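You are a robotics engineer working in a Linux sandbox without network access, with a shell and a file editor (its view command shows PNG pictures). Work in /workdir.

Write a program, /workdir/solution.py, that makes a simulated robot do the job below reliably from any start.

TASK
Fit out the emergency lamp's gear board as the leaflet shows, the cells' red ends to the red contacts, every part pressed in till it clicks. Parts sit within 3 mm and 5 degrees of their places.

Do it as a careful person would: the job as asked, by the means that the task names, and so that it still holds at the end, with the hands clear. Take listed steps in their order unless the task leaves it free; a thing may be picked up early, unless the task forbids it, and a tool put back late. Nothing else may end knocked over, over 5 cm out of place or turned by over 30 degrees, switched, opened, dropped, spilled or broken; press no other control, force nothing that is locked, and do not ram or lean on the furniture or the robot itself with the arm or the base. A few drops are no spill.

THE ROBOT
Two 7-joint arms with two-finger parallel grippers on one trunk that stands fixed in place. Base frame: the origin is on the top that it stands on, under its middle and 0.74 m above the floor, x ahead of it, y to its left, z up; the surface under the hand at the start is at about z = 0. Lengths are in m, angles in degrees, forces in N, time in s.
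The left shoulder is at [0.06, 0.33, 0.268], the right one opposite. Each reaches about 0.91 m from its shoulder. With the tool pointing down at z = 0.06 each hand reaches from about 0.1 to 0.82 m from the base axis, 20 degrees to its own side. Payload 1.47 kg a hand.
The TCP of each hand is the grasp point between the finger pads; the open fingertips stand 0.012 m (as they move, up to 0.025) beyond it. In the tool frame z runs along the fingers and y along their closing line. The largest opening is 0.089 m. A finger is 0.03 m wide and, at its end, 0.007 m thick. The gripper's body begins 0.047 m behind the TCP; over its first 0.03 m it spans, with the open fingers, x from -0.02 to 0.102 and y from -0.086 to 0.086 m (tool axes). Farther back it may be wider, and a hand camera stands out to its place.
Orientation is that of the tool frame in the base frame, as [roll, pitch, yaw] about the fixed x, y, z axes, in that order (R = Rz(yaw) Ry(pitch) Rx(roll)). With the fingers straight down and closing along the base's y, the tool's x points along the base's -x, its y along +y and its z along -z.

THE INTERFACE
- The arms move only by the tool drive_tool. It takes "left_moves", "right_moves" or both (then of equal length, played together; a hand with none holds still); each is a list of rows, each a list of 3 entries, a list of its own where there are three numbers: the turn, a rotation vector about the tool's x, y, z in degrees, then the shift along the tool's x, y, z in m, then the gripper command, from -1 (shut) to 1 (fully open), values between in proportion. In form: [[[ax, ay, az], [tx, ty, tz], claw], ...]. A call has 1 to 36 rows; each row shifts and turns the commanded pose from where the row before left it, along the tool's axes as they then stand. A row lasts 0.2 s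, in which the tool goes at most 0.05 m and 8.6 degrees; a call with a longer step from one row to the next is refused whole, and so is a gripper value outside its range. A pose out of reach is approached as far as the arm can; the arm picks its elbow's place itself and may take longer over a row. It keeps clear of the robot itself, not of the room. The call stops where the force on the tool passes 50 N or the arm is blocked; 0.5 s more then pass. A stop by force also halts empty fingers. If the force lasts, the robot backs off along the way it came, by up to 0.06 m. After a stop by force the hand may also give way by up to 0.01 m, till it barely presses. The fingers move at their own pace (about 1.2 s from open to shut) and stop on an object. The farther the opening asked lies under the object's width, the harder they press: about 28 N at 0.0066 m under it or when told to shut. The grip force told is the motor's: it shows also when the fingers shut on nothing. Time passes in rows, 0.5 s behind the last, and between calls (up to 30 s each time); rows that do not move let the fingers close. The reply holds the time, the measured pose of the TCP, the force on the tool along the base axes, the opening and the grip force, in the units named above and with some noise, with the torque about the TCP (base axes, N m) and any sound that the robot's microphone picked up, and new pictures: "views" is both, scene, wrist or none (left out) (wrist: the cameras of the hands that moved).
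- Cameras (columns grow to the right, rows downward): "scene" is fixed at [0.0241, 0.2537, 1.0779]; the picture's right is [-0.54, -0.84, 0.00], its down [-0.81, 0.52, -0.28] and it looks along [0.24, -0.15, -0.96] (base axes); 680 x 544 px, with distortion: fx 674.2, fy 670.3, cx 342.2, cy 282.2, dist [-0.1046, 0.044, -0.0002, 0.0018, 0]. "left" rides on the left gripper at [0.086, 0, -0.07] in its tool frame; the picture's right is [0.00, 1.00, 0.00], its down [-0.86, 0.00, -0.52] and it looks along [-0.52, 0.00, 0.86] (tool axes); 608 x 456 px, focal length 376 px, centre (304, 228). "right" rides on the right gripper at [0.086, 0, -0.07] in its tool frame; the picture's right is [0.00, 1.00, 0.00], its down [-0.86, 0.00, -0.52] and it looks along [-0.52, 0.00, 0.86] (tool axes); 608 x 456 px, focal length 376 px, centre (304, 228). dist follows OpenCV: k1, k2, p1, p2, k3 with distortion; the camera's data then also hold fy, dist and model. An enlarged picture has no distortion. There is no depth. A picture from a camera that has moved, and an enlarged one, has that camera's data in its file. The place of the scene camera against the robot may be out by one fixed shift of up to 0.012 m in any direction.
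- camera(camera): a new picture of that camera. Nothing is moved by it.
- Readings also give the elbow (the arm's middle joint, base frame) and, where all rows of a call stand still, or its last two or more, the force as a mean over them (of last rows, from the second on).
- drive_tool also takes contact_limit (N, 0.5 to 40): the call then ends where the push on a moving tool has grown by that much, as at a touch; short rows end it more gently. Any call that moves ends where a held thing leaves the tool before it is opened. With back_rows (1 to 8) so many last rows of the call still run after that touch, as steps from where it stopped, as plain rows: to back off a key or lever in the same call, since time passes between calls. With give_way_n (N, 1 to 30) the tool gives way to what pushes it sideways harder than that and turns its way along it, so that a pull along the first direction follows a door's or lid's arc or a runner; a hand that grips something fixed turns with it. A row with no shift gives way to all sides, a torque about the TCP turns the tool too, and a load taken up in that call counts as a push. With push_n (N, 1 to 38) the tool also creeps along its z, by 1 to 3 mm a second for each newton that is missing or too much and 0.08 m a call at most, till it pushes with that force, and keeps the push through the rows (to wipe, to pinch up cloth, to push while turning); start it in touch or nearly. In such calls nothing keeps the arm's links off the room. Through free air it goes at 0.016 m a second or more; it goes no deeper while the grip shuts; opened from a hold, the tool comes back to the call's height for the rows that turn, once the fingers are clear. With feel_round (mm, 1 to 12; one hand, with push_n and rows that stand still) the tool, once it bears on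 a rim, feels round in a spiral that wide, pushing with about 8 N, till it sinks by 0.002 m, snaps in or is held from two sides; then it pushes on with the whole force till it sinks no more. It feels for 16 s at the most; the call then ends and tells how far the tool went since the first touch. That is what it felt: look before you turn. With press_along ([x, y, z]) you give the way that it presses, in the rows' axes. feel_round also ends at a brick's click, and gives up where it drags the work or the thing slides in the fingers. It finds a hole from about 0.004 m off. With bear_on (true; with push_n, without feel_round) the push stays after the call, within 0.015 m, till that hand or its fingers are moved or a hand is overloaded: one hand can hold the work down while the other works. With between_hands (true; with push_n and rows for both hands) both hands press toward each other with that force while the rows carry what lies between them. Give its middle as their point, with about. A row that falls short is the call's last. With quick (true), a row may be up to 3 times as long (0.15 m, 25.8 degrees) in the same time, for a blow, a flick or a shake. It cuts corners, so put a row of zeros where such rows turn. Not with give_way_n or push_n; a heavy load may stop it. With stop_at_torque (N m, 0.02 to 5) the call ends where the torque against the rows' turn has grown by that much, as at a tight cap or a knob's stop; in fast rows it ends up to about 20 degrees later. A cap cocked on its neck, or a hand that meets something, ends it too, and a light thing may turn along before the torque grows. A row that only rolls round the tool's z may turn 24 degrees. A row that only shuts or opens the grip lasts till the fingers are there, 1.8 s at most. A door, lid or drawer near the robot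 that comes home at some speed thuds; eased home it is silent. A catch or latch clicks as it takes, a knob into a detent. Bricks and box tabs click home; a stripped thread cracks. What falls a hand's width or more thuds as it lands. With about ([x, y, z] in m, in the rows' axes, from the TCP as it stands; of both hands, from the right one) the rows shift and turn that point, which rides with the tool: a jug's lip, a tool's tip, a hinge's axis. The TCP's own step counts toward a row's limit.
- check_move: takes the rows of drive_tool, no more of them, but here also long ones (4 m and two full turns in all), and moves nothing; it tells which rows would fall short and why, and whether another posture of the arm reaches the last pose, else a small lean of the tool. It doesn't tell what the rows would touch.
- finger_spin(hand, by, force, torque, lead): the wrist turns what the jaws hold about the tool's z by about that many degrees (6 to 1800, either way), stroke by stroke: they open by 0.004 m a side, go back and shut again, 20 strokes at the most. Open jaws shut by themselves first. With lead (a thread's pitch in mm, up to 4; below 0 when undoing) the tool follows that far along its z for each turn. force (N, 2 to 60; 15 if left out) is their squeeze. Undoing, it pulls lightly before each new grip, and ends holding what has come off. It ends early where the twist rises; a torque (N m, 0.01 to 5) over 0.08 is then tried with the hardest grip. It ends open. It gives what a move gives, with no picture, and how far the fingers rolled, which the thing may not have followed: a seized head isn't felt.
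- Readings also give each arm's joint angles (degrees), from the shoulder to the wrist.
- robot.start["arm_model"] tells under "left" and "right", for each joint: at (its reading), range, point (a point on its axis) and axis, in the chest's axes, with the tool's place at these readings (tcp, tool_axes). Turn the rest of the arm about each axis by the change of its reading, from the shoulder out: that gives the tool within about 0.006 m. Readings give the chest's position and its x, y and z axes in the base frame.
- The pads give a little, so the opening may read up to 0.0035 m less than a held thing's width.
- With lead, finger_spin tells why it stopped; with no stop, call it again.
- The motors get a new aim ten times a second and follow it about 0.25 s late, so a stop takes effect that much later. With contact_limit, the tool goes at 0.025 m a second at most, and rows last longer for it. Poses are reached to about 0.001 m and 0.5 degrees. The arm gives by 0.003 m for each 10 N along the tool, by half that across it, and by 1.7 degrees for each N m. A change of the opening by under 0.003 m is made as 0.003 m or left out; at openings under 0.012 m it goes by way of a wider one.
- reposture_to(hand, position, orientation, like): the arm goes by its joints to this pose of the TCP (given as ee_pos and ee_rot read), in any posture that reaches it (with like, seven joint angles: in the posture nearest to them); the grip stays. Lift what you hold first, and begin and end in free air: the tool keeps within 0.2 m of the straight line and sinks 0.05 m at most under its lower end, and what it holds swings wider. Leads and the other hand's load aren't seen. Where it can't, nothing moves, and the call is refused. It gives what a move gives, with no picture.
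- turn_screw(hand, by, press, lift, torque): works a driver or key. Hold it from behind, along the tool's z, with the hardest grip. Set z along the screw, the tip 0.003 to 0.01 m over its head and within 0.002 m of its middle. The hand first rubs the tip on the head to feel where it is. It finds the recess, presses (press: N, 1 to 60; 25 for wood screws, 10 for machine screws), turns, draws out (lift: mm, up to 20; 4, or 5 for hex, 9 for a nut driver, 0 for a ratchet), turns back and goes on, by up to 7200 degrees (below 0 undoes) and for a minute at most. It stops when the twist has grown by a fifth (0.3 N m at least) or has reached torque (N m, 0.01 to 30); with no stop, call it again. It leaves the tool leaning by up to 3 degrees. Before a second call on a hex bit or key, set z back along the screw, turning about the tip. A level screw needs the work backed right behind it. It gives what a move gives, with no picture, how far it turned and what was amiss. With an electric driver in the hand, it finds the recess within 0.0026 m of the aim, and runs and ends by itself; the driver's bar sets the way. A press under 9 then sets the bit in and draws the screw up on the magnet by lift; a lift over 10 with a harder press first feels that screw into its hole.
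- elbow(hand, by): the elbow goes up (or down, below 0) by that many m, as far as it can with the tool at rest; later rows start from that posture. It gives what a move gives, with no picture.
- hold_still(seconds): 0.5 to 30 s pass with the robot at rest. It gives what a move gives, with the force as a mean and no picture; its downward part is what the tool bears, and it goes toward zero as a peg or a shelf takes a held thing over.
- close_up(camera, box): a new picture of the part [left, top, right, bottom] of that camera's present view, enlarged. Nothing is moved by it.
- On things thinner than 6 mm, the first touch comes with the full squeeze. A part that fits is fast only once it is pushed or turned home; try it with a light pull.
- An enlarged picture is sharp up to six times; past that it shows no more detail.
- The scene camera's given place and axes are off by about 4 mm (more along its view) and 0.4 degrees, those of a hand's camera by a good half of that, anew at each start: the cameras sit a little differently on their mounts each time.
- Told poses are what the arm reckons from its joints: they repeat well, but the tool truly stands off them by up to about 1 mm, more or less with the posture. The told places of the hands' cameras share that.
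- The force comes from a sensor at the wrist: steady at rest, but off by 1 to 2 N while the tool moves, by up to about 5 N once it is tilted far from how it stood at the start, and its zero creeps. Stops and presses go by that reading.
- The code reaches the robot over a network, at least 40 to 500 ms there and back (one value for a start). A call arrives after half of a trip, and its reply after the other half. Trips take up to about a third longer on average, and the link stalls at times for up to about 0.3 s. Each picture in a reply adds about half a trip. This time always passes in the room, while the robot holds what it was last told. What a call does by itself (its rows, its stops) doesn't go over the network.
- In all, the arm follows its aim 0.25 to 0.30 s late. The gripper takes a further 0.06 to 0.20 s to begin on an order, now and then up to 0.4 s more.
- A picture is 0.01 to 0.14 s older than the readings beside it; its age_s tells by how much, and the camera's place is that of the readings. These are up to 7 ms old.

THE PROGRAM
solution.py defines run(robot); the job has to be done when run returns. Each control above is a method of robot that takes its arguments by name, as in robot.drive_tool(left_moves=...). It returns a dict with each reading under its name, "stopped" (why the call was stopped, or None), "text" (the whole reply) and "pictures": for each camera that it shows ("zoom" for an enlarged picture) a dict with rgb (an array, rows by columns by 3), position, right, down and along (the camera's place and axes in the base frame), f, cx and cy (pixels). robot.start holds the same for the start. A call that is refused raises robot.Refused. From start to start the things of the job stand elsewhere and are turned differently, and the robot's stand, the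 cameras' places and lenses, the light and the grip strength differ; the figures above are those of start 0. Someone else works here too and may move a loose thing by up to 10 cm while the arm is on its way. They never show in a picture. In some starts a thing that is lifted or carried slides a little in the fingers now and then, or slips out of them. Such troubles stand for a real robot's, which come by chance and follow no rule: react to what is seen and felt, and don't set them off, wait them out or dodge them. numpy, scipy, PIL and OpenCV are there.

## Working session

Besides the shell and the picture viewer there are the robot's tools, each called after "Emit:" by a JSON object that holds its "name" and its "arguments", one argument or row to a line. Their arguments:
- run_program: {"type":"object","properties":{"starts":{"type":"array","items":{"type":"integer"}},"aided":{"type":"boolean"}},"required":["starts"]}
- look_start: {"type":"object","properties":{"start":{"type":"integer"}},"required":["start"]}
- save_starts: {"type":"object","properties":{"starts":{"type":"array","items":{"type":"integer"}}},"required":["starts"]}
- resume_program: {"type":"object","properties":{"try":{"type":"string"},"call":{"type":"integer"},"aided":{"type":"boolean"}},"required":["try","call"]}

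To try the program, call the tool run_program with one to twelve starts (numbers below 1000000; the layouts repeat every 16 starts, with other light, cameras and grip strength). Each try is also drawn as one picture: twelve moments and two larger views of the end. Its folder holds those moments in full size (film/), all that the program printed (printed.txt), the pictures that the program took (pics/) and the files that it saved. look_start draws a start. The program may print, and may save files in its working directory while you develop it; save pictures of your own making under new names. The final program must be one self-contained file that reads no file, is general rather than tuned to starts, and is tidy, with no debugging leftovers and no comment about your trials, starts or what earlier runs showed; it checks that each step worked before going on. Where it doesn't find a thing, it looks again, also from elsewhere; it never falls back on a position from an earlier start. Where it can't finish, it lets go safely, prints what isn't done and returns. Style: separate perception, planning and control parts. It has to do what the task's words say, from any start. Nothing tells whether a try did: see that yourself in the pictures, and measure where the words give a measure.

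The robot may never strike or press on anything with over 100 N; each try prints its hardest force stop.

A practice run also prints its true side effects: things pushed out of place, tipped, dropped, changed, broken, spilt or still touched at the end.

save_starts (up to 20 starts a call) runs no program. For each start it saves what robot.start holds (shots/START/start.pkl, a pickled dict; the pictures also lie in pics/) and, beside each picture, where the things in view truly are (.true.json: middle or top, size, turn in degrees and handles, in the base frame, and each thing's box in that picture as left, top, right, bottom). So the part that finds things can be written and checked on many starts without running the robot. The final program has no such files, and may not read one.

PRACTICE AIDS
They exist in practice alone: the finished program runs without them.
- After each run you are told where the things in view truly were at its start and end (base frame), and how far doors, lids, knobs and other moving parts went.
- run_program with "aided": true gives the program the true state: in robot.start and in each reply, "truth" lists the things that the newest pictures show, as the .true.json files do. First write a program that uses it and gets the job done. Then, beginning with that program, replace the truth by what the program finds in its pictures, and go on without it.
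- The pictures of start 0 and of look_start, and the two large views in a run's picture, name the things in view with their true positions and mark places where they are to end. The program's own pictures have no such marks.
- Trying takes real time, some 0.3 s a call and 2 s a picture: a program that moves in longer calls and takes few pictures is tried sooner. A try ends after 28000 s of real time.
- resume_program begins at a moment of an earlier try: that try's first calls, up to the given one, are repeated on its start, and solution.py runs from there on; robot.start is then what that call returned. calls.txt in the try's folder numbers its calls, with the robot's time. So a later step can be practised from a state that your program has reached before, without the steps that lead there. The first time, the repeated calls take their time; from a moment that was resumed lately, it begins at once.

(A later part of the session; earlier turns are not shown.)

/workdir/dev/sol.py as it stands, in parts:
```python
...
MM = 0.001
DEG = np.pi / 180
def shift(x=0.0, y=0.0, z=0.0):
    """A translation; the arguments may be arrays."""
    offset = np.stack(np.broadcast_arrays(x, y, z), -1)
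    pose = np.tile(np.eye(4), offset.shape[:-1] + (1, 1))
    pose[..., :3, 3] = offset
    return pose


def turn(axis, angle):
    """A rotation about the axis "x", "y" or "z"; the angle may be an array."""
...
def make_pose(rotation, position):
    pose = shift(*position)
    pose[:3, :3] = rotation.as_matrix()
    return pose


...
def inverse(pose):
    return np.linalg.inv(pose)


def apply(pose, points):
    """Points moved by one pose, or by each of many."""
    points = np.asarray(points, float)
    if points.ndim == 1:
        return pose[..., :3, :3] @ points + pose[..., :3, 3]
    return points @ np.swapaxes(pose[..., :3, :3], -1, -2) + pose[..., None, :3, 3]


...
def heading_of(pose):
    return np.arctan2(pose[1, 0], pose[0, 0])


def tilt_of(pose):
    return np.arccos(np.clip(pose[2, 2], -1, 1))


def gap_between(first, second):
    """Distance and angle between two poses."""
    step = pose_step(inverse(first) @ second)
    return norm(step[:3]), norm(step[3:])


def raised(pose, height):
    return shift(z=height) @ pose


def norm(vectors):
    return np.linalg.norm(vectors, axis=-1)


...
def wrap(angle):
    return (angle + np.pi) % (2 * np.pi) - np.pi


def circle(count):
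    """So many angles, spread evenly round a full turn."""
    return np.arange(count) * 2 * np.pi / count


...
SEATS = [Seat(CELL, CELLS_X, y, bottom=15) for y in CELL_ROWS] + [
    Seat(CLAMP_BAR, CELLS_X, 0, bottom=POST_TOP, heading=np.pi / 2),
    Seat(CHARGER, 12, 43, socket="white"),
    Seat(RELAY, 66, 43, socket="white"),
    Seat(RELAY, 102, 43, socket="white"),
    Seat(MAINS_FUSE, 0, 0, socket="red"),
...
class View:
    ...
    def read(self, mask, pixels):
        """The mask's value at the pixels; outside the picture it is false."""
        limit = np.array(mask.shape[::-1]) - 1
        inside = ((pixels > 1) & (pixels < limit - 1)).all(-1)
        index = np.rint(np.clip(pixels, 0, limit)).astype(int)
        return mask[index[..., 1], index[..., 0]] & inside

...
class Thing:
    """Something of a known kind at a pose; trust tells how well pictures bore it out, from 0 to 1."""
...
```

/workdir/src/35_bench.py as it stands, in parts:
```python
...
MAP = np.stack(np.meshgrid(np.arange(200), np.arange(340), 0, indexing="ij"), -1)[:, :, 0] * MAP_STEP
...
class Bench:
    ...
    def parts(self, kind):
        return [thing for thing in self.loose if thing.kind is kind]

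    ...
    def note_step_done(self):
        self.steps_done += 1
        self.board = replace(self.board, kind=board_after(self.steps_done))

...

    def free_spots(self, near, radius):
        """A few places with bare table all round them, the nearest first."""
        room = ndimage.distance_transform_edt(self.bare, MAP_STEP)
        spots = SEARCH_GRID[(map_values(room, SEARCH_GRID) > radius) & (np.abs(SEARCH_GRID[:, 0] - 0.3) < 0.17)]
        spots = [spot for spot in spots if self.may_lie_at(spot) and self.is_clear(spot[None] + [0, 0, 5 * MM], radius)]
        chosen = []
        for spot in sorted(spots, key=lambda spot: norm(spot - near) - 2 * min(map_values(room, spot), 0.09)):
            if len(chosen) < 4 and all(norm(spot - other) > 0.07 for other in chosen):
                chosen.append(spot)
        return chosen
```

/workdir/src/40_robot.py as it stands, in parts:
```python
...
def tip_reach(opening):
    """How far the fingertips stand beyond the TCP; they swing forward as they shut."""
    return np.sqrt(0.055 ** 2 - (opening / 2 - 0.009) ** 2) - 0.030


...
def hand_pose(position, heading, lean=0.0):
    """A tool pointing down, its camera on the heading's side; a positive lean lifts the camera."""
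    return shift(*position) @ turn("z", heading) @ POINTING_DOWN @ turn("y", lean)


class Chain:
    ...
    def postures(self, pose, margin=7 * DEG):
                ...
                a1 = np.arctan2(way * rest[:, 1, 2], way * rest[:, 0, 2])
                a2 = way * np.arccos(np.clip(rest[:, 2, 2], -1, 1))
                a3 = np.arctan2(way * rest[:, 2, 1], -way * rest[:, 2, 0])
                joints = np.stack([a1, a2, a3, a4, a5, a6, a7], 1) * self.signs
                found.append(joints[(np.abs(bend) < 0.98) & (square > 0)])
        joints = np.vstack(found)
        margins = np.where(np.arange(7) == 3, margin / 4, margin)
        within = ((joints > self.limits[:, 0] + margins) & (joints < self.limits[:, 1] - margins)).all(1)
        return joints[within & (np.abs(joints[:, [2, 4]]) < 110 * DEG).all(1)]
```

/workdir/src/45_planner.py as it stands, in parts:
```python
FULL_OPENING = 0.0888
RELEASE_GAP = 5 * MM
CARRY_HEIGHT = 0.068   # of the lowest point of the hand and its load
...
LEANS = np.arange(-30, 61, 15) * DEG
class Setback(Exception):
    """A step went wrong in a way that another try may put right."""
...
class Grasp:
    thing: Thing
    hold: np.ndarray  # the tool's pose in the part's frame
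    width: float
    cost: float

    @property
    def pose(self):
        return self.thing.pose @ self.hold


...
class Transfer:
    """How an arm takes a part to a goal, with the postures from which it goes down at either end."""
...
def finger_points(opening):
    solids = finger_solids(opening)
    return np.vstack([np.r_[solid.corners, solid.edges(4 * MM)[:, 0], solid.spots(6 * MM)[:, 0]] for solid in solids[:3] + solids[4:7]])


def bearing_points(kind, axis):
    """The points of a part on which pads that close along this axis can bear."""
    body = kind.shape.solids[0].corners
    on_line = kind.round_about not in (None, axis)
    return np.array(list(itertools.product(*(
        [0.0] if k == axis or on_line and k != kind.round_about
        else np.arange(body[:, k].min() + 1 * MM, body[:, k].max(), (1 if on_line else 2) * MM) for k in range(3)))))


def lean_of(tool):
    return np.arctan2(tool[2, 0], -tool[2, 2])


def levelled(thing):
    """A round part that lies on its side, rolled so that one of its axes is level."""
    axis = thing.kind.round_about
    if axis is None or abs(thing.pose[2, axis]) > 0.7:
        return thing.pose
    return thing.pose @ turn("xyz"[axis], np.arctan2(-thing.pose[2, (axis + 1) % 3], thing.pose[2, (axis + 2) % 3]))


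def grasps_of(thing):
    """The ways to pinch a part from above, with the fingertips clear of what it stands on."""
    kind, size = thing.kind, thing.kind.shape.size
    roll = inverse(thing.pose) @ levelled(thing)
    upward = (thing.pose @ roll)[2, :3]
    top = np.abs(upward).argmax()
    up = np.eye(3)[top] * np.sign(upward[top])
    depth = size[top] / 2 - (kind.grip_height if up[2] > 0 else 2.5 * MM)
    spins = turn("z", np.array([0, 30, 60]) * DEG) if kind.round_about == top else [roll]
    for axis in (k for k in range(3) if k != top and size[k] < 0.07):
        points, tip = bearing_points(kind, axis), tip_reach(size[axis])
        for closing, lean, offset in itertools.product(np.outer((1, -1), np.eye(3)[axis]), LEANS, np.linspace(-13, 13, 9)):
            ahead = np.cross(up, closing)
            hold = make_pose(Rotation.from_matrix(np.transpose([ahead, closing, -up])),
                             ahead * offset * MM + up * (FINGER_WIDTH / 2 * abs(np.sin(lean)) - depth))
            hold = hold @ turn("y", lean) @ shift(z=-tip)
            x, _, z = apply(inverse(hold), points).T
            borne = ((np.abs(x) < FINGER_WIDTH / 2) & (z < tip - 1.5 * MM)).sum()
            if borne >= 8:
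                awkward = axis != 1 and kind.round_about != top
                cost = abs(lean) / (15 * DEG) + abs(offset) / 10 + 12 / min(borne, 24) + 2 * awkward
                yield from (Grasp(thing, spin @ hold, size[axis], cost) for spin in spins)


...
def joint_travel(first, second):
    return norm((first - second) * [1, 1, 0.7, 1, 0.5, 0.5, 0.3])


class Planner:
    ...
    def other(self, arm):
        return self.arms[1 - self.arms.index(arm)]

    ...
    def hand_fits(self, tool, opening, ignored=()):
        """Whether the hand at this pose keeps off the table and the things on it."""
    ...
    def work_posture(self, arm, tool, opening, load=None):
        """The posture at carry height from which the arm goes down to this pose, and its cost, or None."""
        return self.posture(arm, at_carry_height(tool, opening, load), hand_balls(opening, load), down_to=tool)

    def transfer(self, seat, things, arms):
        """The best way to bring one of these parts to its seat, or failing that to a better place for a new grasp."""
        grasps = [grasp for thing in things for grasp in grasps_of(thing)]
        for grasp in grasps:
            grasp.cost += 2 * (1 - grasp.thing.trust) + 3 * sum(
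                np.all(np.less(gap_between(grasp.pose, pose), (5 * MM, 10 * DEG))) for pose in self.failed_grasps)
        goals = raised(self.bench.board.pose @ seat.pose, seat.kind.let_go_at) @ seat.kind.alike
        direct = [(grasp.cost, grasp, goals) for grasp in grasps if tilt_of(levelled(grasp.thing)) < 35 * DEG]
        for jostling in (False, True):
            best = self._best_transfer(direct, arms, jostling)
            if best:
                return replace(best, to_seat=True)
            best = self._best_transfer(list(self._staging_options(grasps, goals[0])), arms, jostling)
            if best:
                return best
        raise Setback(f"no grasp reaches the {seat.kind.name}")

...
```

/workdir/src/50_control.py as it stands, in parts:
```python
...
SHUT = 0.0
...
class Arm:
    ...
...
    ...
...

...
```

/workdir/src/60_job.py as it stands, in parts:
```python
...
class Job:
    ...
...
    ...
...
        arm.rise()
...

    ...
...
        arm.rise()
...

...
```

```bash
        def once(function, tool, *arguments):
            key = (function, tool.round(4).tobytes(), *arguments)
            if key not in known:
                known[key] = function(tool, *arguments)
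            return known[key]

        def opening_for(tool, grasp):
            ignored = self.bench.loose if jostling else [grasp.thing]
            return next((grasp.width + gap for gap in (14 * MM, 8 * MM)
                         if self.hand_fits(tool, grasp.width + gap, ignored)), None)

        def posture_for(tool, arm, opening):
            return self.work_posture(arm, tool, opening)

        best, limit = None, np.inf
        for cost, grasp, goals in sorted(options, key=lambda option: option[0]):
            if cost > limit:
                break
            opening = once(opening_for, grasp.pose, grasp)
            for arm in arms if opening else ():
                over_part = once(posture_for, grasp.pose, arm, opening)
                for goal in goals if over_part else ():
                    tool, release = goal @ grasp.hold, grasp.width + RELEASE_GAP
                    over_goal = once(self.hand_fits, tool, release, (grasp.thing,)) and once(posture_for, tool, arm, release)
                    if over_goal:
                        total = (cost + over_part[1] + over_goal[1] + (opening < grasp.width + 10 * MM)
                                 + 0.3 * (joint_travel(arm.joints, over_part[0]) + joint_travel(over_part[0], over_goal[0])))
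                        limit = min(limit, cost + 0.2)
                        if best is None or total < best.cost:
                            best = Transfer(arm, grasp, opening, goal, over_part[0], over_goal[0], total)
        return best

    def views_round(self, arm, target, distance):
        """Postures that look at a target from three sides, in the order in which the wrist passes them."""
        found = [self.posture(arm, looking_at(target, distance, heading, 10 * DEG), finger_balls(FULL_OPENING))
                 for heading in circle(18)]
        postures = sorted((posture[0] for posture in found if posture), key=lambda joints: joints[6] * -np.sign(arm.joints[6] or 1))
        return [postures[k * len(postures) // 6] for k in (1, 3, 5)] if len(postures) >= 3 else postures

    def search_view(self, interest):
        """The arm and the posture from which a camera sees most of what is of interest, or None."""
        targets = [np.array([x, y, 0]) for x in np.arange(0.1, 0.55, 0.1) for y in np.arange(-0.5, 0.65, 0.1)]
        tools = np.array([looking_at(target, 0.33, heading, 20 * DEG) for target in targets for heading in circle(8)])
        x, y, depth = np.moveaxis(apply(inverse(tools @ CAMERA_MOUNT), SEARCH_GRID), -1, 0)
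        seen = (depth < SHARP_RANGE) & (np.abs(x) < 0.75 * depth) & (y > -0.55 * depth) & (y < 0.12 * depth)
        gains = seen @ interest * self.random.uniform(0.85, 1, len(tools))
        choices = []
        for index in np.argsort(-gains):
            for arm in self.arms:
                posture = self.posture(arm, tools[index], finger_balls(FULL_OPENING))
                if posture:
                    effort = posture[1] + joint_travel(arm.joints, posture[0]) + 2 * self.other(arm).at_work
                    choices.append((gains[index] / (8 + effort), arm, posture[0]))
            if len(choices) >= 10:
                break
        return max(choices, key=lambda choice: choice[0])[1:] if choices else None

    def route(self, arm, goal):
        """Postures that lead the arm to the goal, nowhere with less room than at either end or than is ample."""
        start, extra = arm.joints, hand_balls(arm.width, arm.load)

        def room(joints):
            return self.room(arm, joints, extra, other_joints=self.other(arm).joints)

        def free(first, second):
            count = 2 + int(joint_travel(first, second) / (2 * DEG))
            return (room(np.linspace(first, second, count)) > least).all()

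        least = np.minimum(room(np.array([start, goal])).min(0) - 3 * MM, [0.01, 0.0, 0.02, 0.02, 0.01])
        if free(start, goal):
            return [goal]
        count = 300
        shares = self.random.uniform(-0.3, 1.3, (count, 2)).clip(0, 1)[:, [0, 0, 0, 0, 0, 0, 1]]
        detours = self.random.normal(size=(count, 7)) * self.random.uniform(3, 35, (count, 1)) * DEG
        detours[:, 5] = detours[:, 5] / 3 - detours[:, 1] - detours[:, 3]
        nodes = (start + shares * (goal - start) + detours).clip(*(arm.chain.limits + [8 * DEG, -8 * DEG]).T)
        nodes = np.vstack([start, goal, nodes[(room(nodes) > least + 5 * MM).all(1)][:90]])
        lengths, checked = joint_travel(nodes[:, None], nodes) + 0.15, set()
        while True:
            before = dijkstra(lengths, indices=1, return_predecessors=True)[1]
            if before[0] < 0:
                raise Setback(f"no free way for the {arm.side} arm")
            path = [0]
            while path[-1] != 1:
                path.append(before[path[-1]])
            for first, second in zip(path, path[1:]):
                if (first, second) not in checked and not free(nodes[first], nodes[second]):
                    lengths[first, second] = lengths[second, first] = 0
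                    break
                checked.add((first, second))
            else:
                return list(nodes[path[1:]])


E
cat > src/50_control.py <<'E'
# =============================================================================
# Control: moving an arm, feeling, and taking pictures
# =============================================================================

SHUT = 0.0
MOST_ROWS = 32


class Arm:
    """One arm with its gripper and camera. Its aim is the commanded pose, its pose the measured one."""

    def __init__(self, robot, side):
        self.robot, self.side, self.chain = robot, side, Chain(side, robot.start)
        self.mount, self.calibrated = CAMERA_MOUNT, False
        self.opening = FULL_OPENING
        self.load = None      # the part that it holds, in the tool frame
        self.at_work = True   # away from its parking place
        self.clicks = 0
        self._read(robot.start)
        self.aim = self.pose

    @property
    def held(self):
        return replace(self.load, pose=self.pose @ self.load.pose)

    def _read(self, reply):
        def reading(name):
            return np.array(reply[f"{self.side}_{name}"])

        self.pose = make_pose(Rotation.from_euler("xyz", reading("ee_rot"), degrees=True), reading("ee_pos"))
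        self.joints, self.force = reading("joint angles") * DEG, reading("contact_force")
        self.width = float(reading("gripper_width"))
        self.clicks += "snap" in str(reply.get("heard"))

    def _command(self, control, **arguments):
        try:
            reply = control(**arguments)
        except self.robot.Refused as refusal:
            raise Setback(f"the {self.side} arm refused a move: {refusal}") from refusal
        self._read(reply)
        if reply["stopped"]:
            self.aim = self.pose
        if self.load and self.width < 4 * MM:
            lost, self.load = self.held, None
            raise Dropped(lost)
        return reply

    def _drive(self, poses, **options):
        claw = float(np.clip(2 * self.opening / FULL_OPENING - 1, -1, 1))
        steps = [pose_step(inverse(first) @ second) for first, second in zip([self.aim, *poses], poses)]
        self.aim = poses[-1]
        rows = [[(step[3:] / DEG).tolist(), step[:3].tolist(), claw] for step in steps]
        return self._command(self.robot.drive_tool, **{f"{self.side}_moves": rows}, **options)

    def travel(self, route):
        """Goes through the postures in hops so short that the arm keeps to the planned way."""
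        for start, end in zip([self.joints, *route], route):
            hops = int(np.ceil(max(np.abs((end - start) / DEG / ([45] * 6 + [120])).max(), 1)))
            for joints in np.linspace(start, end, hops + 1)[1:]:
                self.aim = self.chain.tool(joints)
                angles = Rotation.from_matrix(self.aim[:3, :3]).as_euler("xyz", degrees=True)
                reply = self._command(self.robot.reposture_to, hand=self.side, position=place_of(self.aim).tolist(),
                                      orientation=angles.tolist(), like=(joints / DEG).tolist())
                if reply["stopped"]:
                    raise Setback(f"the {self.side} arm was stopped on its way")

    def move(self, target, stride=20 * MM, contact=None):
        """Goes straight to a pose; tells whether it got there without meeting a push of so many newtons."""
        start = self.aim
        line = pose_step(inverse(start) @ target)
        count = int(np.ceil(max(norm(line[:3]) / stride, norm(line[3:]) / (5 * DEG), 1)))
        poses = [start @ step_pose(line * (k + 1) / count) for k in range(count)]
        for first in range(0, count, MOST_ROWS):
            reply = self._drive(poses[first:first + MOST_ROWS], **({"contact_limit": contact} if contact else {}))
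            if reply["stopped"]:
                if "row's line" in reply["stopped"]:
                    share = place_of(inverse(start) @ self.pose) @ line[:3] / max(line[:3] @ line[:3], 1e-12)
                    self.aim = start @ step_pose(line * np.clip(share, 0, 1))
                return False
        return True

    def rise(self):
        """Goes straight up to carry height."""
        target = at_carry_height(self.aim, self.width, self.load)
        if target[2, 3] > self.aim[2, 3] + 1 * MM:
            self.move(target)

    def set_opening(self, opening):
        if opening != self.opening:
            self.opening = opening
            self._drive([self.aim])

    def press(self, most_force, most_travel):
        """From a touch, pushes down step by step till it hears a click. Tells whether it did.

        The arm yields toward its shoulder as it pushes, so the aim leans that way to keep the push straight.
        """
        self._drive([self.aim] * 2)
        clicks, top, rest_force = self.clicks, self.pose[2, 3], self.force
        inward = unit((self.chain.shoulder - place_of(self.aim)) * [1, 1, 0])
        push = np.zeros(3)
        while self.clicks == clicks and push[2] < most_force and top - self.pose[2, 3] < most_travel:
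            lag = self.pose[2, 3] - self.aim[2, 3]
            step = [0, 0, -3 * MM] + (1.2 * MM * inward if push[2] > 2 else 0) + push * [1, 1, 0] / 5000
            if self._drive([shift(*step) @ self.aim] * 3)["stopped"] or lag > 30 * MM:
                break
            push = self.force - rest_force
            print("   press", round(1000 * (top - self.pose[2, 3]), 1), push.round(1), self.clicks - clicks)
        self.move(raised(self.pose, 3 * MM))
        return self.clicks > clicks

    def feel_in(self):
        """Feels round with the held part till it sinks into its seat."""
        self._drive([self.aim] * 3, push_n=12, feel_round=3)
        self.aim = self.pose

    def _view(self, picture):
        view = View(picture, place_of(self.pose), self.mount)
        margin = int((1 if self.calibrated else 3) * MM * view.focal / 0.11)
        view.free &= ~view.outline(finger_solids(self.width), view.tool, margin)
        return view

    def first_view(self):
        return self._view(self.robot.start["pictures"][self.side])

    def look(self):
        picture = self._drive([self.aim], views="wrist")["pictures"][self.side]
        return self._view(picture)

    def look_closely(self, points):
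        """An enlarged view of the part of the picture that has these points in it."""
        whole = self.robot.start["pictures"][self.side]
        size = np.array(whole["rgb"].shape[1::-1])
        local = apply(inverse(self.pose @ self.mount), points)
        pixels = [whole["cx"], whole["cy"]] + whole["f"] * local[:, :2] / np.maximum(local[:, 2:], 0.02)
        half = size / 2 * np.clip(((np.ptp(pixels, axis=0) + 50) / size).max(), 0.25, 1)
        middle = np.clip((pixels.min(0) + pixels.max(0)) / 2, half, size - half)
        box = np.r_[middle - half, middle + half].astype(int).tolist()
        return self._view(self.robot.close_up(camera=self.side, box=box)["pictures"]["zoom"])


class Dropped(Setback):
    """A part has left the fingers."""

    def __init__(self, thing):
        super().__init__(f"the {thing.kind.name} slipped out of the fingers")
        self.thing = thing


E
cat > src/60_job.py <<'E'
# =============================================================================
# The job
# =============================================================================

TRIES_PER_STEP = 10
VIEWS_PER_SEARCH = 24
HOVER = 6 * MM  # over the height at which a part may first meet the board


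def upright_over(goal, thing):
    """The goal, turned so that the thing gets there with the least turning."""
    kind = thing.kind
    if kind.round_about is None:
        return min(goal @ kind.alike, key=lambda pose: gap_between(pose, thing.pose)[1])
    least, _ = Rotation.align_vectors(goal[:3, kind.round_about], thing.pose[:3, kind.round_about])
    return make_pose(least * Rotation.from_matrix(thing.pose[:3, :3]), place_of(goal))


class Job:
    def __init__(self, robot):
        self.arms = [Arm(robot, side) for side in SIDES]
        self.bench = Bench()
        self.planner = Planner(self.bench, self.arms, robot.start["pictures"]["scene"]["position"])
        self.placed_by = None  # the arm that has put the present step's part into its seat

    def run(self):
        for arm in self.arms:
            self.bench.take_in(arm.first_view(), self.planner.robot_balls(arm))
        for number, seat in enumerate(SEATS, 1):
            if not self.do_step(seat):
                print("Not done:", ", ".join(seat.kind.name for seat in SEATS[number - 1:]))
                break
            print(f"{number}. {seat.kind.name}: clicked into place")
        for arm in self.arms:
            self.park(arm)

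    def do_step(self, seat):
        for _ in range(TRIES_PER_STEP):
            try:
                self.find_board()
                if not self.placed_by:
                    self.bring(seat)
                if self.placed_by:
                    self.press_home(self.placed_by, seat)
                    return True
            except Setback as setback:
                print(f"Setback with the {seat.kind.name}: {setback}")
                self.recover(setback)
        return False

    # ----- getting about and looking -----

    def park(self, arm):
        if arm.at_work:
            arm.rise()
            arm.travel(self.planner.route(arm, self.planner.parked[arm]))
            arm.at_work = False

    def go(self, arm, joints):
        self.park(self.planner.other(arm))
        arm.at_work = True
        arm.rise()
        if joint_travel(arm.joints, joints) > 0.5 * DEG:
            arm.travel(self.planner.route(arm, joints))

    def look(self, arm, held=()):
        view = arm.look()
        view.shows_board = self.bench.take_in(view, self.planner.robot_balls(arm), held)
        return view

    def search(self, found, interest=1.0):
        """Looks where the bench has been seen least, till something is found. Tells whether it was."""
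        for _ in range(VIEWS_PER_SEARCH):
            if found():
                break
            open_ground = self.bench.may_lie_at(SEARCH_GRID) & (SEARCH_GRID[:, :2] < self.bench.walls + 0.1).all(1)
            choice = self.planner.search_view(self.bench.unsearched * open_ground * interest)
            if choice is None:
                break
            arm, joints = choice
            self.go(arm, joints)
            arm.set_opening(FULL_OPENING)
            self.look(arm)
        return bool(found())

    def find_board(self):
        if not self.bench.leaflet_seen and self.bench.steps_done == 0:
            self.search(lambda: self.bench.leaflet_seen, np.exp(-(norm((SEARCH_GRID - [0.45, 0, 0]) / [0.1, 0.35, 1]) ** 2)))
        if not self.search(lambda: self.bench.board, np.exp(-(norm(SEARCH_GRID - [0.28, 0, 0]) / 0.25) ** 2)):
            raise Setback("the board is nowhere to be seen")

    def calibrate(self, arm):
        """Finds how the arm's camera truly sits, by looking at the board from three sides."""
        views = []
        for joints in self.planner.views_round(arm, self.bench.board.place, 0.26):
            self.go(arm, joints)
            arm.set_opening(FULL_OPENING)
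            before = self.bench.board
            view = self.look(arm)
            if not view.shows_board or gap_between(before.pose, self.bench.board.pose)[0] > 10 * MM:
                raise Setback("the board has moved")
            views.append(view)
        if len(views) == 3:
            level = shift(*self.bench.board.place[:2]) @ turn("z", heading_of(self.bench.board.pose))
            arm.mount = calibrated_mount(views, replace(self.bench.board, pose=level))
            print("   mount", (pose_step(inverse(CAMERA_MOUNT) @ arm.mount) / leeway(1, 1, 1, 1)).round(2))
        arm.calibrated = True

    # ----- fetching a part -----

    def bring(self, seat):
        """Takes a part to its seat, or to where it can be grasped better."""
        if not self.search(lambda: self.bench.parts(seat.kind) and self.bench.board):
            self.bench.astray.add(seat.kind)
            raise Setback("it is nowhere to be seen")
        transfer = self.planner.transfer(seat, self.bench.parts(seat.kind), self.arms)
        if not transfer.arm.calibrated:
            self.calibrate(transfer.arm)
        transfer = self.line_up(seat, transfer)
        self.pick_up(transfer)
        self.go(transfer.arm, transfer.over_goal)
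        if transfer.to_seat:
            self.put_in(transfer.arm, seat)
        else:
            self.set_down(transfer.arm, transfer.goal)

    def line_up(self, seat, transfer):
        """Goes over the part and plans anew by what shows there, till the hand is over the grasp."""
        arm = transfer.arm
        for _ in range(3):
            self.go(arm, transfer.over_part)
            arm.set_opening(transfer.opening)
            expected = transfer.grasp.thing
            self.look(arm)
            if expected in self.bench.loose:
                self.bench.give_up(expected)
            near = [thing for thing in self.bench.parts(seat.kind) if norm(thing.place - expected.place) < 20 * MM]
            if not near or not self.bench.board:
                raise Setback("it is not where it was")
            transfer = self.planner.transfer(seat, near, [arm])
            if np.abs(transfer.over_part - arm.joints).max() < 25 * DEG:
                return transfer
        raise Setback("it can't be made out")

    def pick_up(self, transfer):
        arm, grasp = transfer.arm, transfer.grasp
        thing, others = grasp.thing, [other for other in self.bench.loose if other is not grasp.thing] + [self.bench.board]
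        print("   pick", arm.side, (thing.place / MM).round(1), round(heading_of(thing.pose) / DEG), round(tilt_of(thing.pose) / DEG), round(thing.trust, 2), "lean", round(lean_of(grasp.pose) / DEG), "cost", round(transfer.cost, 1), transfer.to_seat)
        arm.move(at_carry_height(grasp.pose, transfer.opening))
        arm.set_opening(transfer.opening)
        self.planner.failed_grasps.append(grasp.pose)
        if not arm.move(grasp.pose, stride=5 * MM, contact=5) and arm.pose[2, 3] > grasp.pose[2, 3] + 1.5 * MM:
            raise Setback("the fingers met something on their way down")
        view = arm.look_closely(apply(thing.pose, thing.kind.shape.corners))
        seen = fit([view], thing, leeway(1, 0.7, 1.5, 2), 2 * MM, others)
        distance, angle = gap_between(seen.pose, thing.pose)
        print("   low look", round(seen.trust, 2), (pose_step(inverse(thing.pose) @ seen.pose) / leeway(1, 1, 1, 1)).round(1))
        if seen.trust < 0.45 or distance > 4 * MM:
            raise Setback("it is not between the fingers")
        arm.set_opening(SHUT)
        if not -4 * MM < arm.width - grasp.width < 1.5 * MM:
            arm.set_opening(transfer.opening)
            raise Setback(f"the fingers closed to {arm.width / MM:.1f} mm, not to {grasp.width / MM:.1f} mm")
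        self.planner.failed_grasps.pop()
        self.bench.loose.remove(thing)
        arm.load = replace(seen, pose=between_pads(inverse(arm.pose) @ seen.pose, inverse(grasp.hold)))
        arm.rise()

    # ----- putting it in -----

    def check_load(self, arm, view):
        """Brings the held part's pose in the fingers up to date; it may have slid."""
        thing = replace(arm.load, pose=view.tool @ arm.load.pose)
        doubt = np.array([1.5 * MM, 0.4 * MM, 1.0 * MM, 0.5 * DEG, 2 * DEG, 0.5 * DEG])
        seen = fit([view], thing, doubt, 2.5 * MM, axes=view.tool[:3, :3])
        print("   load", round(seen.trust, 2), (pose_step(inverse(thing.pose) @ seen.pose) / leeway(1, 1, 1, 1)).round(1))
        if seen.trust < 0.5:
            raise Setback("it can't be made out in the fingers")
        arm.load = replace(seen, pose=inverse(view.tool) @ seen.pose)

    def tool_at_seat(self, arm, seat):
        return upright_over(self.bench.board.pose @ seat.pose, arm.held) @ inverse(arm.load.pose)

    def put_in(self, arm, seat):
        """Lowers the held part till its seat guides it, and lets go of it there."""
        kind = seat.kind
        view = self.look(arm, [arm.held])
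        if not self.bench.board:
            raise Setback("the board has moved")
        self.check_load(arm, view)
        arm.move(at_carry_height(self.tool_at_seat(arm, seat), arm.width, arm.load))
        for attempt in range(3):
            arm.move(raised(self.tool_at_seat(arm, seat), kind.lead_in + HOVER), stride=5 * MM, contact=4)
            seat_corners = apply(self.bench.board.pose @ seat.pose, kind.shape.corners * [1.3, 1.3, 1] + [0, 0, 0])
            view = arm.look_closely(np.r_[apply(arm.held.pose, kind.shape.corners), seat_corners + [0.012, 0.012, 0], seat_corners - [0.012, 0.012, 0]])
            self.check_load(arm, view)
            board = fit([view], self.bench.board, leeway(1, 0.3, 0.15, 0.3), 2 * MM, [arm.held])
            print("   board", round(board.trust, 2), (pose_step(inverse(self.bench.board.pose) @ board.pose) / leeway(1, 1, 1, 1)).round(1))
            if board.trust < 0.5:
                raise Setback("the board has moved")
            self.bench.board = board
            target = self.tool_at_seat(arm, seat)
            arm.move(raised(target, kind.lead_in + HOVER / 2), contact=6)
            arm.move(raised(target, kind.let_go_at), stride=2 * MM, contact=4)
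            height = arm.pose[2, 3] - target[2, 3]
            print("   touch", round(height / MM, 1), ((place_of(arm.pose) - place_of(target))[:2] / MM).round(1), arm.force, arm.clicks)
            if height > kind.guided_from and attempt == 2:
                arm.feel_in()
                height = arm.pose[2, 3] - target[2, 3]
            if height <= kind.guided_from:
                self.let_go(arm)
                self.placed_by = arm
                return
        raise Setback("it doesn't go into its seat")

    def let_go(self, arm):
        thing, arm.load = arm.held, None
        arm.set_opening(arm.width + RELEASE_GAP)
        return thing

    def press_home(self, arm, seat):
        """Presses the part with the shut fingertips till it clicks, and checks where it sits."""
        part = self.bench.board.pose @ seat.pose
        top = apply(part, [0, 0, seat.kind.shape.size[2] / 2])
        tool = hand_pose(top + [0, 0, tip_reach(SHUT)], heading_of(arm.aim))
        arm.move(raised(arm.aim, seat.kind.shape.size[2] + 5 * MM))
        arm.set_opening(SHUT)
        arm.move(raised(tool, 12 * MM), contact=5)
        clicks = arm.clicks
        arm.move(raised(tool, -4 * MM), stride=2 * MM, contact=3)
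        print("   top", round((arm.pose[2, 3] - tool[2, 3]) / MM, 1), arm.force, arm.clicks - clicks)
        clicked = arm.clicks > clicks or arm.press(36, 10 * MM)
        arm.move(raised(at_carry_height(tool, SHUT), 10 * MM))
        expected = Thing(seat.kind, part)
        view = self.look(arm, [expected])
        self.placed_by = None
        expected.pose = self.bench.board.pose @ seat.pose
        seen = fit([view], expected, leeway(1, 0.5, 1, 2), 2 * MM, [self.bench.board])
        print("   check", round(seen.trust, 2), (pose_step(inverse(expected.pose) @ seen.pose) / leeway(1, 1, 1, 1)).round(1), clicked)
        self.bench.note_step_done()

    def set_down(self, arm, goal):
        tool = goal @ inverse(arm.load.pose)
        arm.move(tool, stride=3 * MM, contact=3)
        thing = self.let_go(arm)
        arm.set_opening(min(arm.width + 10 * MM, FULL_OPENING))
        arm.rise()
        self.bench.give_up(thing)

    def recover(self, setback):
        if isinstance(setback, Dropped):
            self.bench.give_up(setback.thing)
        for arm in self.arms:
            if arm.load:
                raise setback
            if arm.at_work:
                arm.rise()


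def between_pads(seen, planned):
    """A part's pose in the tool frame once the pads have centred and squared it."""
    pitch = Rotation.from_matrix(seen[:3, :3] @ planned[:3, :3].T).as_rotvec()[1]
    pose = turn("y", pitch) @ planned
    pose[:3, 3] = seen[0, 3], 0.0, seen[2, 3]
    return pose


def run(robot):
    Job(robot).run()
E
python3 - <<'E'
p='/workdir/src/40_robot.py'
s=open(p).read()
s=s.replace('''TRUNK_BALLS = np.vstack([capsule_balls(*capsule) for capsule in TRUNK_CAPSULES])
''','''TRUNK_BALLS = np.vstack([capsule_balls(*capsule) for capsule in TRUNK_CAPSULES])
HAND_BALLS = np.vstack([capsule_balls(*capsule) for link, *capsule in LINK_CAPSULES if link == 7])
FINGER_WIDTH = 31 * MM
''')
open(p,'w').write(s)
p='/workdir/src/35_bench.py'
s=open(p).read()
s=s.replace('''    def distance(self, points, ignored=()):
        """The least distance from any of the points to the things on the bench."""
        middle = points.mean(0)
        reach = norm(points - middle).max() + 30 * MM
        things = [thing for thing in [self.board] + self.loose if thing and thing not in ignored
                  and norm(thing.place - middle) < reach + thing.kind.shape.radius]
        return min([thing.distance(points).min() for thing in things], default=30 * MM)
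''','''    def is_clear(self, points, gap, ignored=()):
        """Whether all the points keep this far from the things on the bench."""
        return all(norm(points - thing.place).min() > gap + thing.kind.shape.radius or thing.distance(points).min() > gap
                   for thing in [self.board] + self.loose if thing and thing not in ignored)
''')
s=s.replace("self.distance(spot[None] + [0, 0, 5 * MM]) > 29 * MM]","self.is_clear(spot[None] + [0, 0, 5 * MM], radius)]")
open(p,'w').write(s)
p='/workdir/src/45_planner.py'
s=open(p).read()
s=s.replace('''        return (self.bench.distance(tips, ignored) > 1.2 * MM
                and all(self.bench.distance(centre[None], ignored, radius) > radius
                        for centre, radius in zip(body[low], HAND_BALLS[low, 3])))''','''        return self.bench.is_clear(tips, 1.2 * MM, ignored) and all(
            self.bench.is_clear(centre[None], radius, ignored) for centre, radius in zip(body[low], HAND_BALLS[low, 3]))''')
open(p,'w').write(s)
E
./build.sh; cd dev; cat > t8.py <<'E'
from plib import *
from truths import truth
class R:
    def __init__(s,n): s.start=pickle.load(open(f'/workdir/shots/{n}/start.pkl','rb'))
for n in map(int,sys.argv[1:]):
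    t0=time.time(); job=Job(R(n)); P=job.planner; b=job.bench
    for arm in job.arms: b.take_in(arm.first_view(),P.robot_balls(arm))
    print('start',n,round(time.time()-t0,1),b.walls,b.leaflet_seen,b.board and desc(b.board),[(t.kind.name[:6],round(t.trust,2)) for t in b.loose])
    if n==0: print({a.side:(P.parked[a]/DEG).round() for a in job.arms},[P.room(a,P.parked[a][None],finger_balls(0.088)) for a in job.arms])
    T=true_things(truth(n)); b.board=[t for t in T if t.kind.is_board][0]; b.loose=[t for t in T if not t.kind.is_board]
    L=[t for t in truth(n) if t['name']=='leaflet'][0]; b.leaflet=LEAFLET.moved(shift(*L['centre'][:2])@turn('z',0.)@shift(-0.0965)); b.walls[1]=max(0.52,max(t.place[1] for t in T)+0.1)
    for a in job.arms:
        t0=time.time(); r=P.route(a,P.parked[a]); a.joints=r[-1]; a.at_work=False; print('  park',a.side,len(r),round(time.time()-t0,2))
    for seat in SEATS:
        t0=time.time()
        if not b.parts(seat.kind): b.note_step_done(); continue
        try: tr=P.transfer(seat,b.parts(seat.kind),job.arms)
        except Setback as e: print('  ',e,round(time.time()-t0,1)); b.loose.remove(b.parts(seat.kind)[0]); b.note_step_done(); continue
        t1=time.time(); a=tr.arm; P.other(a).joints=P.parked[P.other(a)]
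        a.width=tr.opening; r1=P.route(a,tr.over_part); a.joints=tr.over_part; a.load=Thing(seat.kind,inverse(tr.grasp.hold)); a.width=tr.grasp.width
        r2=P.route(a,tr.over_goal); a.joints=tr.over_goal; a.load=None
        print(f"   {seat.kind.name[:10]:10s} {a.side:5s} seat {tr.to_seat} lean {lean_of(tr.grasp.pose)/DEG:4.0f} gcost {tr.grasp.cost:.1f} cost {tr.cost:.1f} op {(tr.opening-tr.grasp.width)/MM:.0f} t {t1-t0:.1f} {time.time()-t1:.1f} routes {len(r1)} {len(r2)}",(tr.over_part/DEG).round().astype(int),(tr.over_goal/DEG).round().astype(int))
        b.loose.remove(tr.grasp.thing); b.note_step_done()
E
python3 t8.py 0 14
```

```text
start 0 1.3 [0.72  0.675] True None [('cell', np.float64(0.92)), ('charge', np.float64(0.87)), ('relay', np.float64(0.87)), ('batter', np.float64(0.51))]
{'left': array([-10., -47.,  -0., 128.,  -0.,  99., -10.]), 'right': array([-10., -47.,  -0., 128.,  -0.,  99., -10.])} [array([[0.1877, 0.17  , 0.2639, 0.169 , 0.074 ]]), array([[0.3029, 0.17  , 0.2871, 0.1688, 0.074 ]])]
  park left 1 0.0
  park right 1 0.0
   cell       left  seat True lean   15 gcost 3.8 cost 4.8 op 14 t 1.8 0.0 routes 1 1 [-22  -4   9 154   6  15 -10] [ 31 -44  22 176   1  49 104]
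   cell       left  seat True lean  -15 gcost 3.8 cost 9.3 op 14 t 1.2 0.6 routes 2 3 [-51   9  45 138  12  26 118] [139 -97 -70 162 107 -88   0]Traceback (most recent call last):
  File "/workdir/dev/t8.py", line 20, in <module>
    a.width=tr.opening; r1=P.route(a,tr.over_part); a.joints=tr.over_part; a.load=Thing(seat.kind,inverse(tr.grasp.hold)); a.width=tr.grasp.width
                           ~~~~~~~^^^^^^^^^^^^^^^^
  File "/workdir/dev/sol.py", line 1338, in route
    raise Setback(f"no free way for the {arm.side} arm")
sol.Setback: no free way for the right arm
```

```bash
cd /workdir && python3 - <<'E'
p='src/45_planner.py'
s=open(p).read()
a=s.index('    def transfer(self, seat, things, arms):'); b=s.index('    def views_round')
s=s[:a]+'''    def press_posture(self, arm, top):
        """An arm, a pose that has its shut fingertips on this point, and the posture over it; the nearest first."""
        for presser, lean, spin in itertools.product((arm, self.other(arm)), (0, 15, -15, 30), (0, 1, -1, 2, -2, 3, -3)):
            tool = hand_pose(top, heading_of(arm.aim) + spin * 30 * DEG, lean * DEG)
            tool = tool @ shift(np.sign(lean) * FINGER_WIDTH / 2, 0, -tip_reach(SHUT))
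            posture = self.hand_fits(raised(tool, 1 * MM), SHUT) and self.work_posture(presser, tool, SHUT)
            if posture and posture[1] < 1.5:
                return presser, tool, posture[0]
        raise Setback("no hand gets at its top")

'''+s[b:]
s=s.replace('''FULL_OPENING = 0.0888
''','''FULL_OPENING, SHUT = 0.0888, 0.0
''')
s=s.rstrip('\n')+'''


class TransferSearch:
    """Looks for the best way to bring a part to its seat, straight or by way of a new grasp."""

    def __init__(self, planner, seat):
        self.planner, self.bench, self.kind = planner, planner.bench, seat.kind
        self.seat_poses = raised(self.bench.board.pose @ seat.pose, seat.kind.let_go_at) @ seat.kind.alike
        self.known = {}

    def best(self, things, arms, may_detour):
        grasps = [grasp for thing in things for grasp in grasps_of(thing)]
        for grasp in grasps:
            failures = sum(np.all(np.less(gap_between(grasp.pose, pose), (5 * MM, 10 * DEG)))
                           for pose in self.planner.failed_grasps)
            grasp.cost += 2 * (1 - grasp.thing.trust) + 3 * failures
        for jostling in (False, True):
            direct = self._cheapest(self._to_seat(grasps), arms, jostling)
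            if direct and (direct.cost < 6 or not may_detour):
                return replace(direct, to_seat=True)
            detour = self._cheapest(self._to_table(grasps), arms, jostling)
            if direct or detour:
                return detour if not direct or detour and detour.cost < direct.cost else replace(direct, to_seat=True)
        raise Setback("no grasp reaches it")

    def _to_seat(self, grasps):
        return [(grasp.cost, grasp, self.seat_poses) for grasp in grasps if tilt_of(levelled(grasp.thing)) < 35 * DEG]

    def _onward_cost(self, pose):
        """What it would cost to bring the part to its seat from this pose on the table."""
        grasps = [grasp for grasp in grasps_of(Thing(self.kind, pose), LEANS[2:3], [0.0]) if grasp.cost < 2]
        onward = self._cheapest(self._to_seat(grasps), self.planner.arms, jostling=True)
        return min(onward.cost, 5) if onward else 5

    def _to_table(self, grasps):
        """Ways to set a part down on bare table, turned toward upright; it may topple the last few degrees."""
        kind, options = self.kind, []
        spots = self.bench.free_spots(kind.shape.radius + 25 * MM)
        places = [shift(*spot) @ turn("z", heading) for spot in spots for heading in circle(12)]
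        onward = [0 if kind.round_about == 2 else self._onward_cost(raised(place, kind.shape.size[2] / 2)) for place in places]
        topple = (30 if kind.round_about == 2 else 12) * DEG
        for grasp, swing in itertools.product(grasps, (0, np.pi / 2, -np.pi / 2, np.pi / 2 - topple, topple - np.pi / 2)):
            if not LEANS[0] - 4 * DEG < grasp.lean + swing < LEANS[-1] + 4 * DEG:
                continue
            resting = hand_pose((0, 0, 0), 0.0, grasp.lean + np.sign(swing) * np.pi / 2) @ inverse(grasp.hold)
            tool = hand_pose((0, 0, 0), 0.0, grasp.lean + swing)
            part, quarters_left = tool @ inverse(grasp.hold), round(tilt_of(resting) / (np.pi / 2))
            bottom = apply(part, kind.shape.corners)[:, 2].min()
            lowest = min(bottom, apply(tool, finger_points(grasp.width))[:, 2].min() - 2 * MM)
            cost = grasp.cost + (bottom - lowest) / (2 * MM) + (0 < abs(swing) < np.pi / 2) + 12 * quarters_left
            part = turn("z", 0 if quarters_left else -heading_of(resting)) @ shift(-part[0, 3], -part[1, 3], -lowest) @ part
            options += [(cost + later, grasp, [place @ part]) for place, later in zip(places, onward)]
        return options

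    def _once(self, function, tool, *arguments):
        key = (function, tool.round(4).tobytes(), *arguments)
        if key not in self.known:
            self.known[key] = function(tool, *arguments)
        return self.known[key]

    def _opening(self, tool, grasp, jostling):
        ignored = self.bench.loose if jostling else [grasp.thing]
        return next((grasp.width + gap for gap in (14 * MM, 8 * MM)
                     if self.planner.hand_fits(tool, grasp.width + gap, ignored)), None)

    def _posture(self, tool, arm, opening):
        return self.planner.work_posture(arm, tool, opening)

    def _cheapest(self, options, arms, jostling):
        """Among the cheapest workable options of (cost, grasp, goals), the one that suits an arm best."""
        best, limit = None, np.inf
        for cost, grasp, goals in sorted(options, key=lambda option: option[0]):
            if cost > limit:
                break
            opening = self._once(self._opening, grasp.pose, grasp, jostling)
            for arm in arms if opening else ():
                over_part = self._once(self._posture, grasp.pose, arm, opening)
                for goal in goals if over_part else ():
                    tool, release = goal @ grasp.hold, grasp.width + RELEASE_GAP
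                    over_goal = self._once(self._posture, tool, arm, release)
                    if over_goal and self._once(self.planner.hand_fits, tool, release, (grasp.thing,)):
                        way = joint_travel(arm.joints, over_part[0]) + joint_travel(over_part[0], over_goal[0])
                        total = cost + over_part[1] + over_goal[1] + 0.3 * way + (opening < grasp.width + 10 * MM)
                        limit = min(limit, max(cost + 0.2, total - 2))
                        if best is None or total < best.cost:
                            best = Transfer(arm, grasp, opening, goal, over_part[0], over_goal[0], total)
        return best


'''
s=s.replace('''    width: float
    cost: float

    @property
    def pose(self):
        return self.thing.pose @ self.hold
''','''    width: float
    lean: float
    cost: float

    def __post_init__(self):
        self.pose = self.thing.pose @ self.hold
''')
s=s.replace("def grasps_of(thing):","def grasps_of(thing, leans=LEANS, offsets=np.linspace(-13, 13, 9) * MM):")
s=s.replace('''np.eye(3)[axis]), LEANS, np.linspace(-13, 13, 9)):
            ahead = np.cross(up, closing)
            hold = make_pose(Rotation.from_matrix(np.transpose([ahead, closing, -up])),
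                             ahead * offset * MM + up * (FINGER_WIDTH / 2 * abs(np.sin(lean)) - depth))
''','''np.eye(3)[axis]), leans, offsets):
            ahead, low_corner = np.cross(up, closing), max(FINGER_WIDTH / 2 * abs(np.sin(lean)) - kind.let_go_at / 2, 0)
            hold = make_pose(Rotation.from_matrix(np.transpose([ahead, closing, -up])), ahead * offset + up * (low_corner - depth))
''')
s=s.replace("abs(offset) / 10 +","abs(offset) / (10 * MM) +").replace("size[axis], cost) for spin","size[axis], lean, cost) for spin")
s=s.replace('''def lean_of(tool):
    return np.arctan2(tool[2, 0], -tool[2, 2])


''','')
s=s.replace("def bearing_points","@lru_cache(maxsize=None)\ndef bearing_points")
open(p,'w').write(s)
p='src/40_robot.py'
s=open(p).read()
s=s.replace("        return joints[within & (np.abs(joints[:, [2, 4]]) < 110 * DEG).all(1)]",
"        return joints[within & (np.abs(joints[:, [0, 2, 4]]) < np.array([140, 110, 70]) * DEG).all(1) & (joints[:, 5] > -40 * DEG)]")
open(p,'w').write(s)
p='src/35_bench.py'
s=open(p).read()
s=s.replace('''def free_spots(self, near, radius):
        """A few places with bare table all round them, the nearest first."""''','''def free_spots(self, radius):
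        """A few places with bare table all round them, those in easy reach of both arms first."""''')
s=s.replace("norm(spot - near) - 2","norm(spot - [0.35, 0, 0]) - 2")
open(p,'w').write(s)
p='src/50_control.py'
s=open(p).read()
s=s.replace("SHUT = 0.0\n","")
open(p,'w').write(s)
p='src/60_job.py'
s=open(p).read()
s=s.replace("self.planner.transfer(seat, self.bench.parts(seat.kind), self.arms)","TransferSearch(self.planner, seat).best(self.bench.parts(seat.kind), self.arms, self.may_detour)")
s=s.replace("self.planner.transfer(seat, near, [arm])","TransferSearch(self.planner, seat).best(near, [arm], self.may_detour)")
s=s.replace("round(lean_of(grasp.pose) / DEG)","round(grasp.lean / DEG)")
s=s.replace('''    def do_step(self, seat):
''','''    def do_step(self, seat):
        self.may_detour = True
''')
s=s.replace('''            self.set_down(transfer.arm, transfer.goal)
''','''            self.set_down(transfer.arm, transfer.goal)
            self.may_detour = False
''')
s=s.replace('''        tool = hand_pose(top + [0, 0, tip_reach(SHUT)], heading_of(arm.aim))
        arm.move(raised(arm.aim, seat.kind.shape.size[2] + 5 * MM))
        arm.set_opening(SHUT)
        arm.move(raised(tool, 12 * MM), contact=5)
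''','''        arm, tool, joints = self.planner.press_posture(arm, top)
        self.go(arm, joints)
        arm.set_opening(SHUT)
        arm.move(raised(tool, 10 * MM), contact=5)
''')
open(p,'w').write(s)
p='dev/t8.py'
s=open(p).read()
s=s.replace("P.transfer(seat,b.parts(seat.kind),job.arms)","TransferSearch(P,seat).best(b.parts(seat.kind),job.arms,not again)")
s=s.replace("lean_of(tr.grasp.pose)","tr.grasp.lean")
s=s.replace("    for seat in SEATS:\n","    b.bare[:]=(MAP[...,0]>0.08)&(MAP[...,0]<0.44); again=False\n    while b.steps_done<13:\n        seat=SEATS[b.steps_done]\n")
s=s.replace("        b.loose.remove(tr.grasp.thing); b.note_step_done()","""        b.loose.remove(tr.grasp.thing); again=not tr.to_seat
        if again: b.loose.append(Thing(seat.kind,tr.goal,1)); print('      staged',tr.goal[:3,3]); continue
        a.aim=tr.goal@tr.grasp.hold; pa,tool,_=P.press_posture(a,apply(b.board.pose@seat.pose,[0,0,seat.kind.shape.size[2]/2]))
        if pa is not a or tilt_of(tool)<179*DEG or abs(wrap(heading_of(tool)-heading_of(a.aim)))>0.1: print('      press',pa.side,180-tilt_of(tool)/DEG,wrap(heading_of(tool)-heading_of(a.aim))/DEG)
        b.note_step_done()""")
open(p,'w').write(s)
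E
./build.sh; cd dev; python3 t8.py 0 14
```

```text
start 0 1.1 [0.72  0.675] True None [('cell', np.float64(0.92)), ('charge', np.float64(0.87)), ('relay', np.float64(0.87)), ('batter', np.float64(0.51))]
{'left': array([-10., -47.,  -0., 128.,  -0.,  99., -10.]), 'right': array([-10., -47.,  -0., 128.,  -0.,  99., -10.])} [array([[0.1877, 0.17  , 0.2639, 0.169 , 0.074 ]]), array([[0.3029, 0.17  , 0.2871, 0.1688, 0.074 ]])]
  park left 1 0.0
  park right 1 0.0
   cell       left  seat True lean  -15 gcost 5.0 cost 6.0 op 14 t 3.4 0.0 routes 1 1 [ -9  15  -4 120   0  59  -4] [ 32 -43 -23 176  -2  50  74]
   cell       left  seat True lean   30 gcost 5.0 cost 7.0 op 14 t 4.2 0.0 routes 1 2 [ -4 -41  29 174  -1  66 138] [  39  -41  -26  177   17   49 -114]
   cell       left  seat True lean  -15 gcost 1.6 cost 4.0 op 14 t 0.3 0.1 routes 2 2 [-27  20  22 114   3  58  38] [ 40 -27  -2 164   1  58   6]
   no grasp reaches it 1.6
   charger mo right seat True lean    0 gcost 0.5 cost 1.3 op 14 t 0.1 0.0 routes 1 1 [ 24 -15  -1 157  -1  37 -74] [ 63  29   1 101  -1  50 -84]
   relay      right seat True lean    0 gcost 0.5 cost 1.2 op 14 t 0.1 0.0 routes 1 1 [ 40  -5   0 148   0  37 -58] [ 59  28  -1 102   0  50 -90]
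   relay      right seat True lean    0 gcost 0.5 cost 1.6 op 14 t 0.1 0.0 routes 1 1 [ 22 -33  -1 171  -1  42 -74] [ 56  28  -2 102   1  50 -94]
   mains fuse right seat True lean    0 gcost 0.5 cost 1.3 op 14 t 0.1 0.0 routes 1 1 [ 46 -17   0 159   0  38 -54] [ 64  22   2 112  -1  46 -82]
   battery fu left  seat True lean    0 gcost 0.5 cost 1.5 op 14 t 0.1 0.0 routes 1 1 [ 76  23  -3 111   1  47 -14] [ 40 -13  -2 155  -1  37   6]
   button cap left  seat True lean    0 gcost 1.3 cost 2.5 op 14 t 0.2 0.0 routes 1 1 [ -45  -25    0  165    0   39 -136] [  52   -4  -16  146   -2   38 -114]
   medium ter right seat True lean    0 gcost 0.5 cost 1.2 op 14 t 0.1 0.0 routes 1 1 [ 35 -26   0 167   0  40 -58] [ 65  15   1 123   0  43 -82]
   wide termi right seat True lean    0 gcost 0.5 cost 1.2 op 14 t 0.1 0.0 routes 1 1 [ 56 -29  -1 169   0  41 -46] [ 60  14   0 124   0  43 -88]
   narrow ter left  seat True lean    0 gcost 0.5 cost 2.5 op 14 t 0.1 0.1 routes 2 1 [72 34  2 93 -1 53 -4] [ 26  -3  17 145   1  38  10]
start 14 0.9 [0.72  0.515] True gear board     [381.7  33.9  -3.4] yaw -96.2 tilt 0.3 trust 0.99 [('relay', np.float64(0.87)), ('charge', np.float64(0.8))]
  park left 1 0.0
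  park right 1 0.0
   cell       right seat True lean   45 gcost 4.5 cost 5.9 op 14 t 4.4 0.0 routes 1 2 [ -12   34   65  127    7   64 -126] [-24  41  66 139   0  -6 -58]
   cell       right seat True lean   45 gcost 4.5 cost 6.6 op 14 t 4.2 0.0 routes 1 1 [ 10  35  69 151   2 -19 -50] [-22  37  68 147   0 -14 -52]
   cell       right seat True lean    0 gcost 0.5 cost 1.8 op 14 t 0.1 0.1 routes 2 1 [  53   55    1   57   -1   68 -114] [ 51  24   3 109  -1  47 -30]
   clamp bar  left  seat True lean    0 gcost 0.5 cost 1.0 op 14 t 0.0 0.0 routes 1 2 [-13   2  11 140  -1  39  -4] [ 11  -1  23 143   1  38  28]
   charger mo right seat True lean    0 gcost 0.5 cost 1.2 op 14 t 0.1 0.0 routes 1 1 [ 14 -12 -11 155  -4  37 -82] [ 42  16   1 120  -1  44 -40]
   relay      right seat True lean    0 gcost 0.5 cost 0.9 op 14 t 0.1 0.0 routes 1 1 [ 32  -7 -11 149  -2  37 -66] [ 35  10   4 129  -1  41 -44]
   relay      right seat True lean    0 gcost 0.5 cost 1.2 op 14 t 0.1 0.0 routes 1 1 [  1 -29  -2 168  -1  40 -86] [ 35   6   1 135   0  40 -48]
   mains fuse right seat True lean    0 gcost 0.5 cost 1.0 op 14 t 0.1 0.0 routes 1 1 [ 26 -20  -1 161   0  38 -64] [ 50  13  -2 124   1  42 -36]
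   battery fu right seat True lean    0 gcost 0.5 cost 2.6 op 14 t 0.1 0.0 routes 1 1 [ 44 -52 -36 176 -35  56 136] [ 50   7  -5 133   1  40 -40]
   button cap left  seat True lean    0 gcost 1.3 cost 2.8 op 14 t 0.2 0.0 routes 1 1 [ -46  -30   27  167   20   42 -118] [  52   16    0  120    0   44 -104]
   medium ter right seat True lean    0 gcost 0.5 cost 1.2 op 14 t 0.1 0.0 routes 1 1 [ 13 -26   0 166   0  40 -70] [ 56   9  -4 130   1  41 -32]
   wide termi right seat True lean    0 gcost 0.5 cost 1.2 op 14 t 0.1 0.0 routes 1 1 [ 33 -35   0 172   0  43 -60] [ 33   3  16 139  -1  39 -34]
   narrow ter right seat True lean    0 gcost 0.5 cost 2.8 op 14 t 0.1 0.0 routes 1 1 [ 35 -65 -48 177 -46  67 -60] [ 31  -4  14 146   2  38 -40]
```

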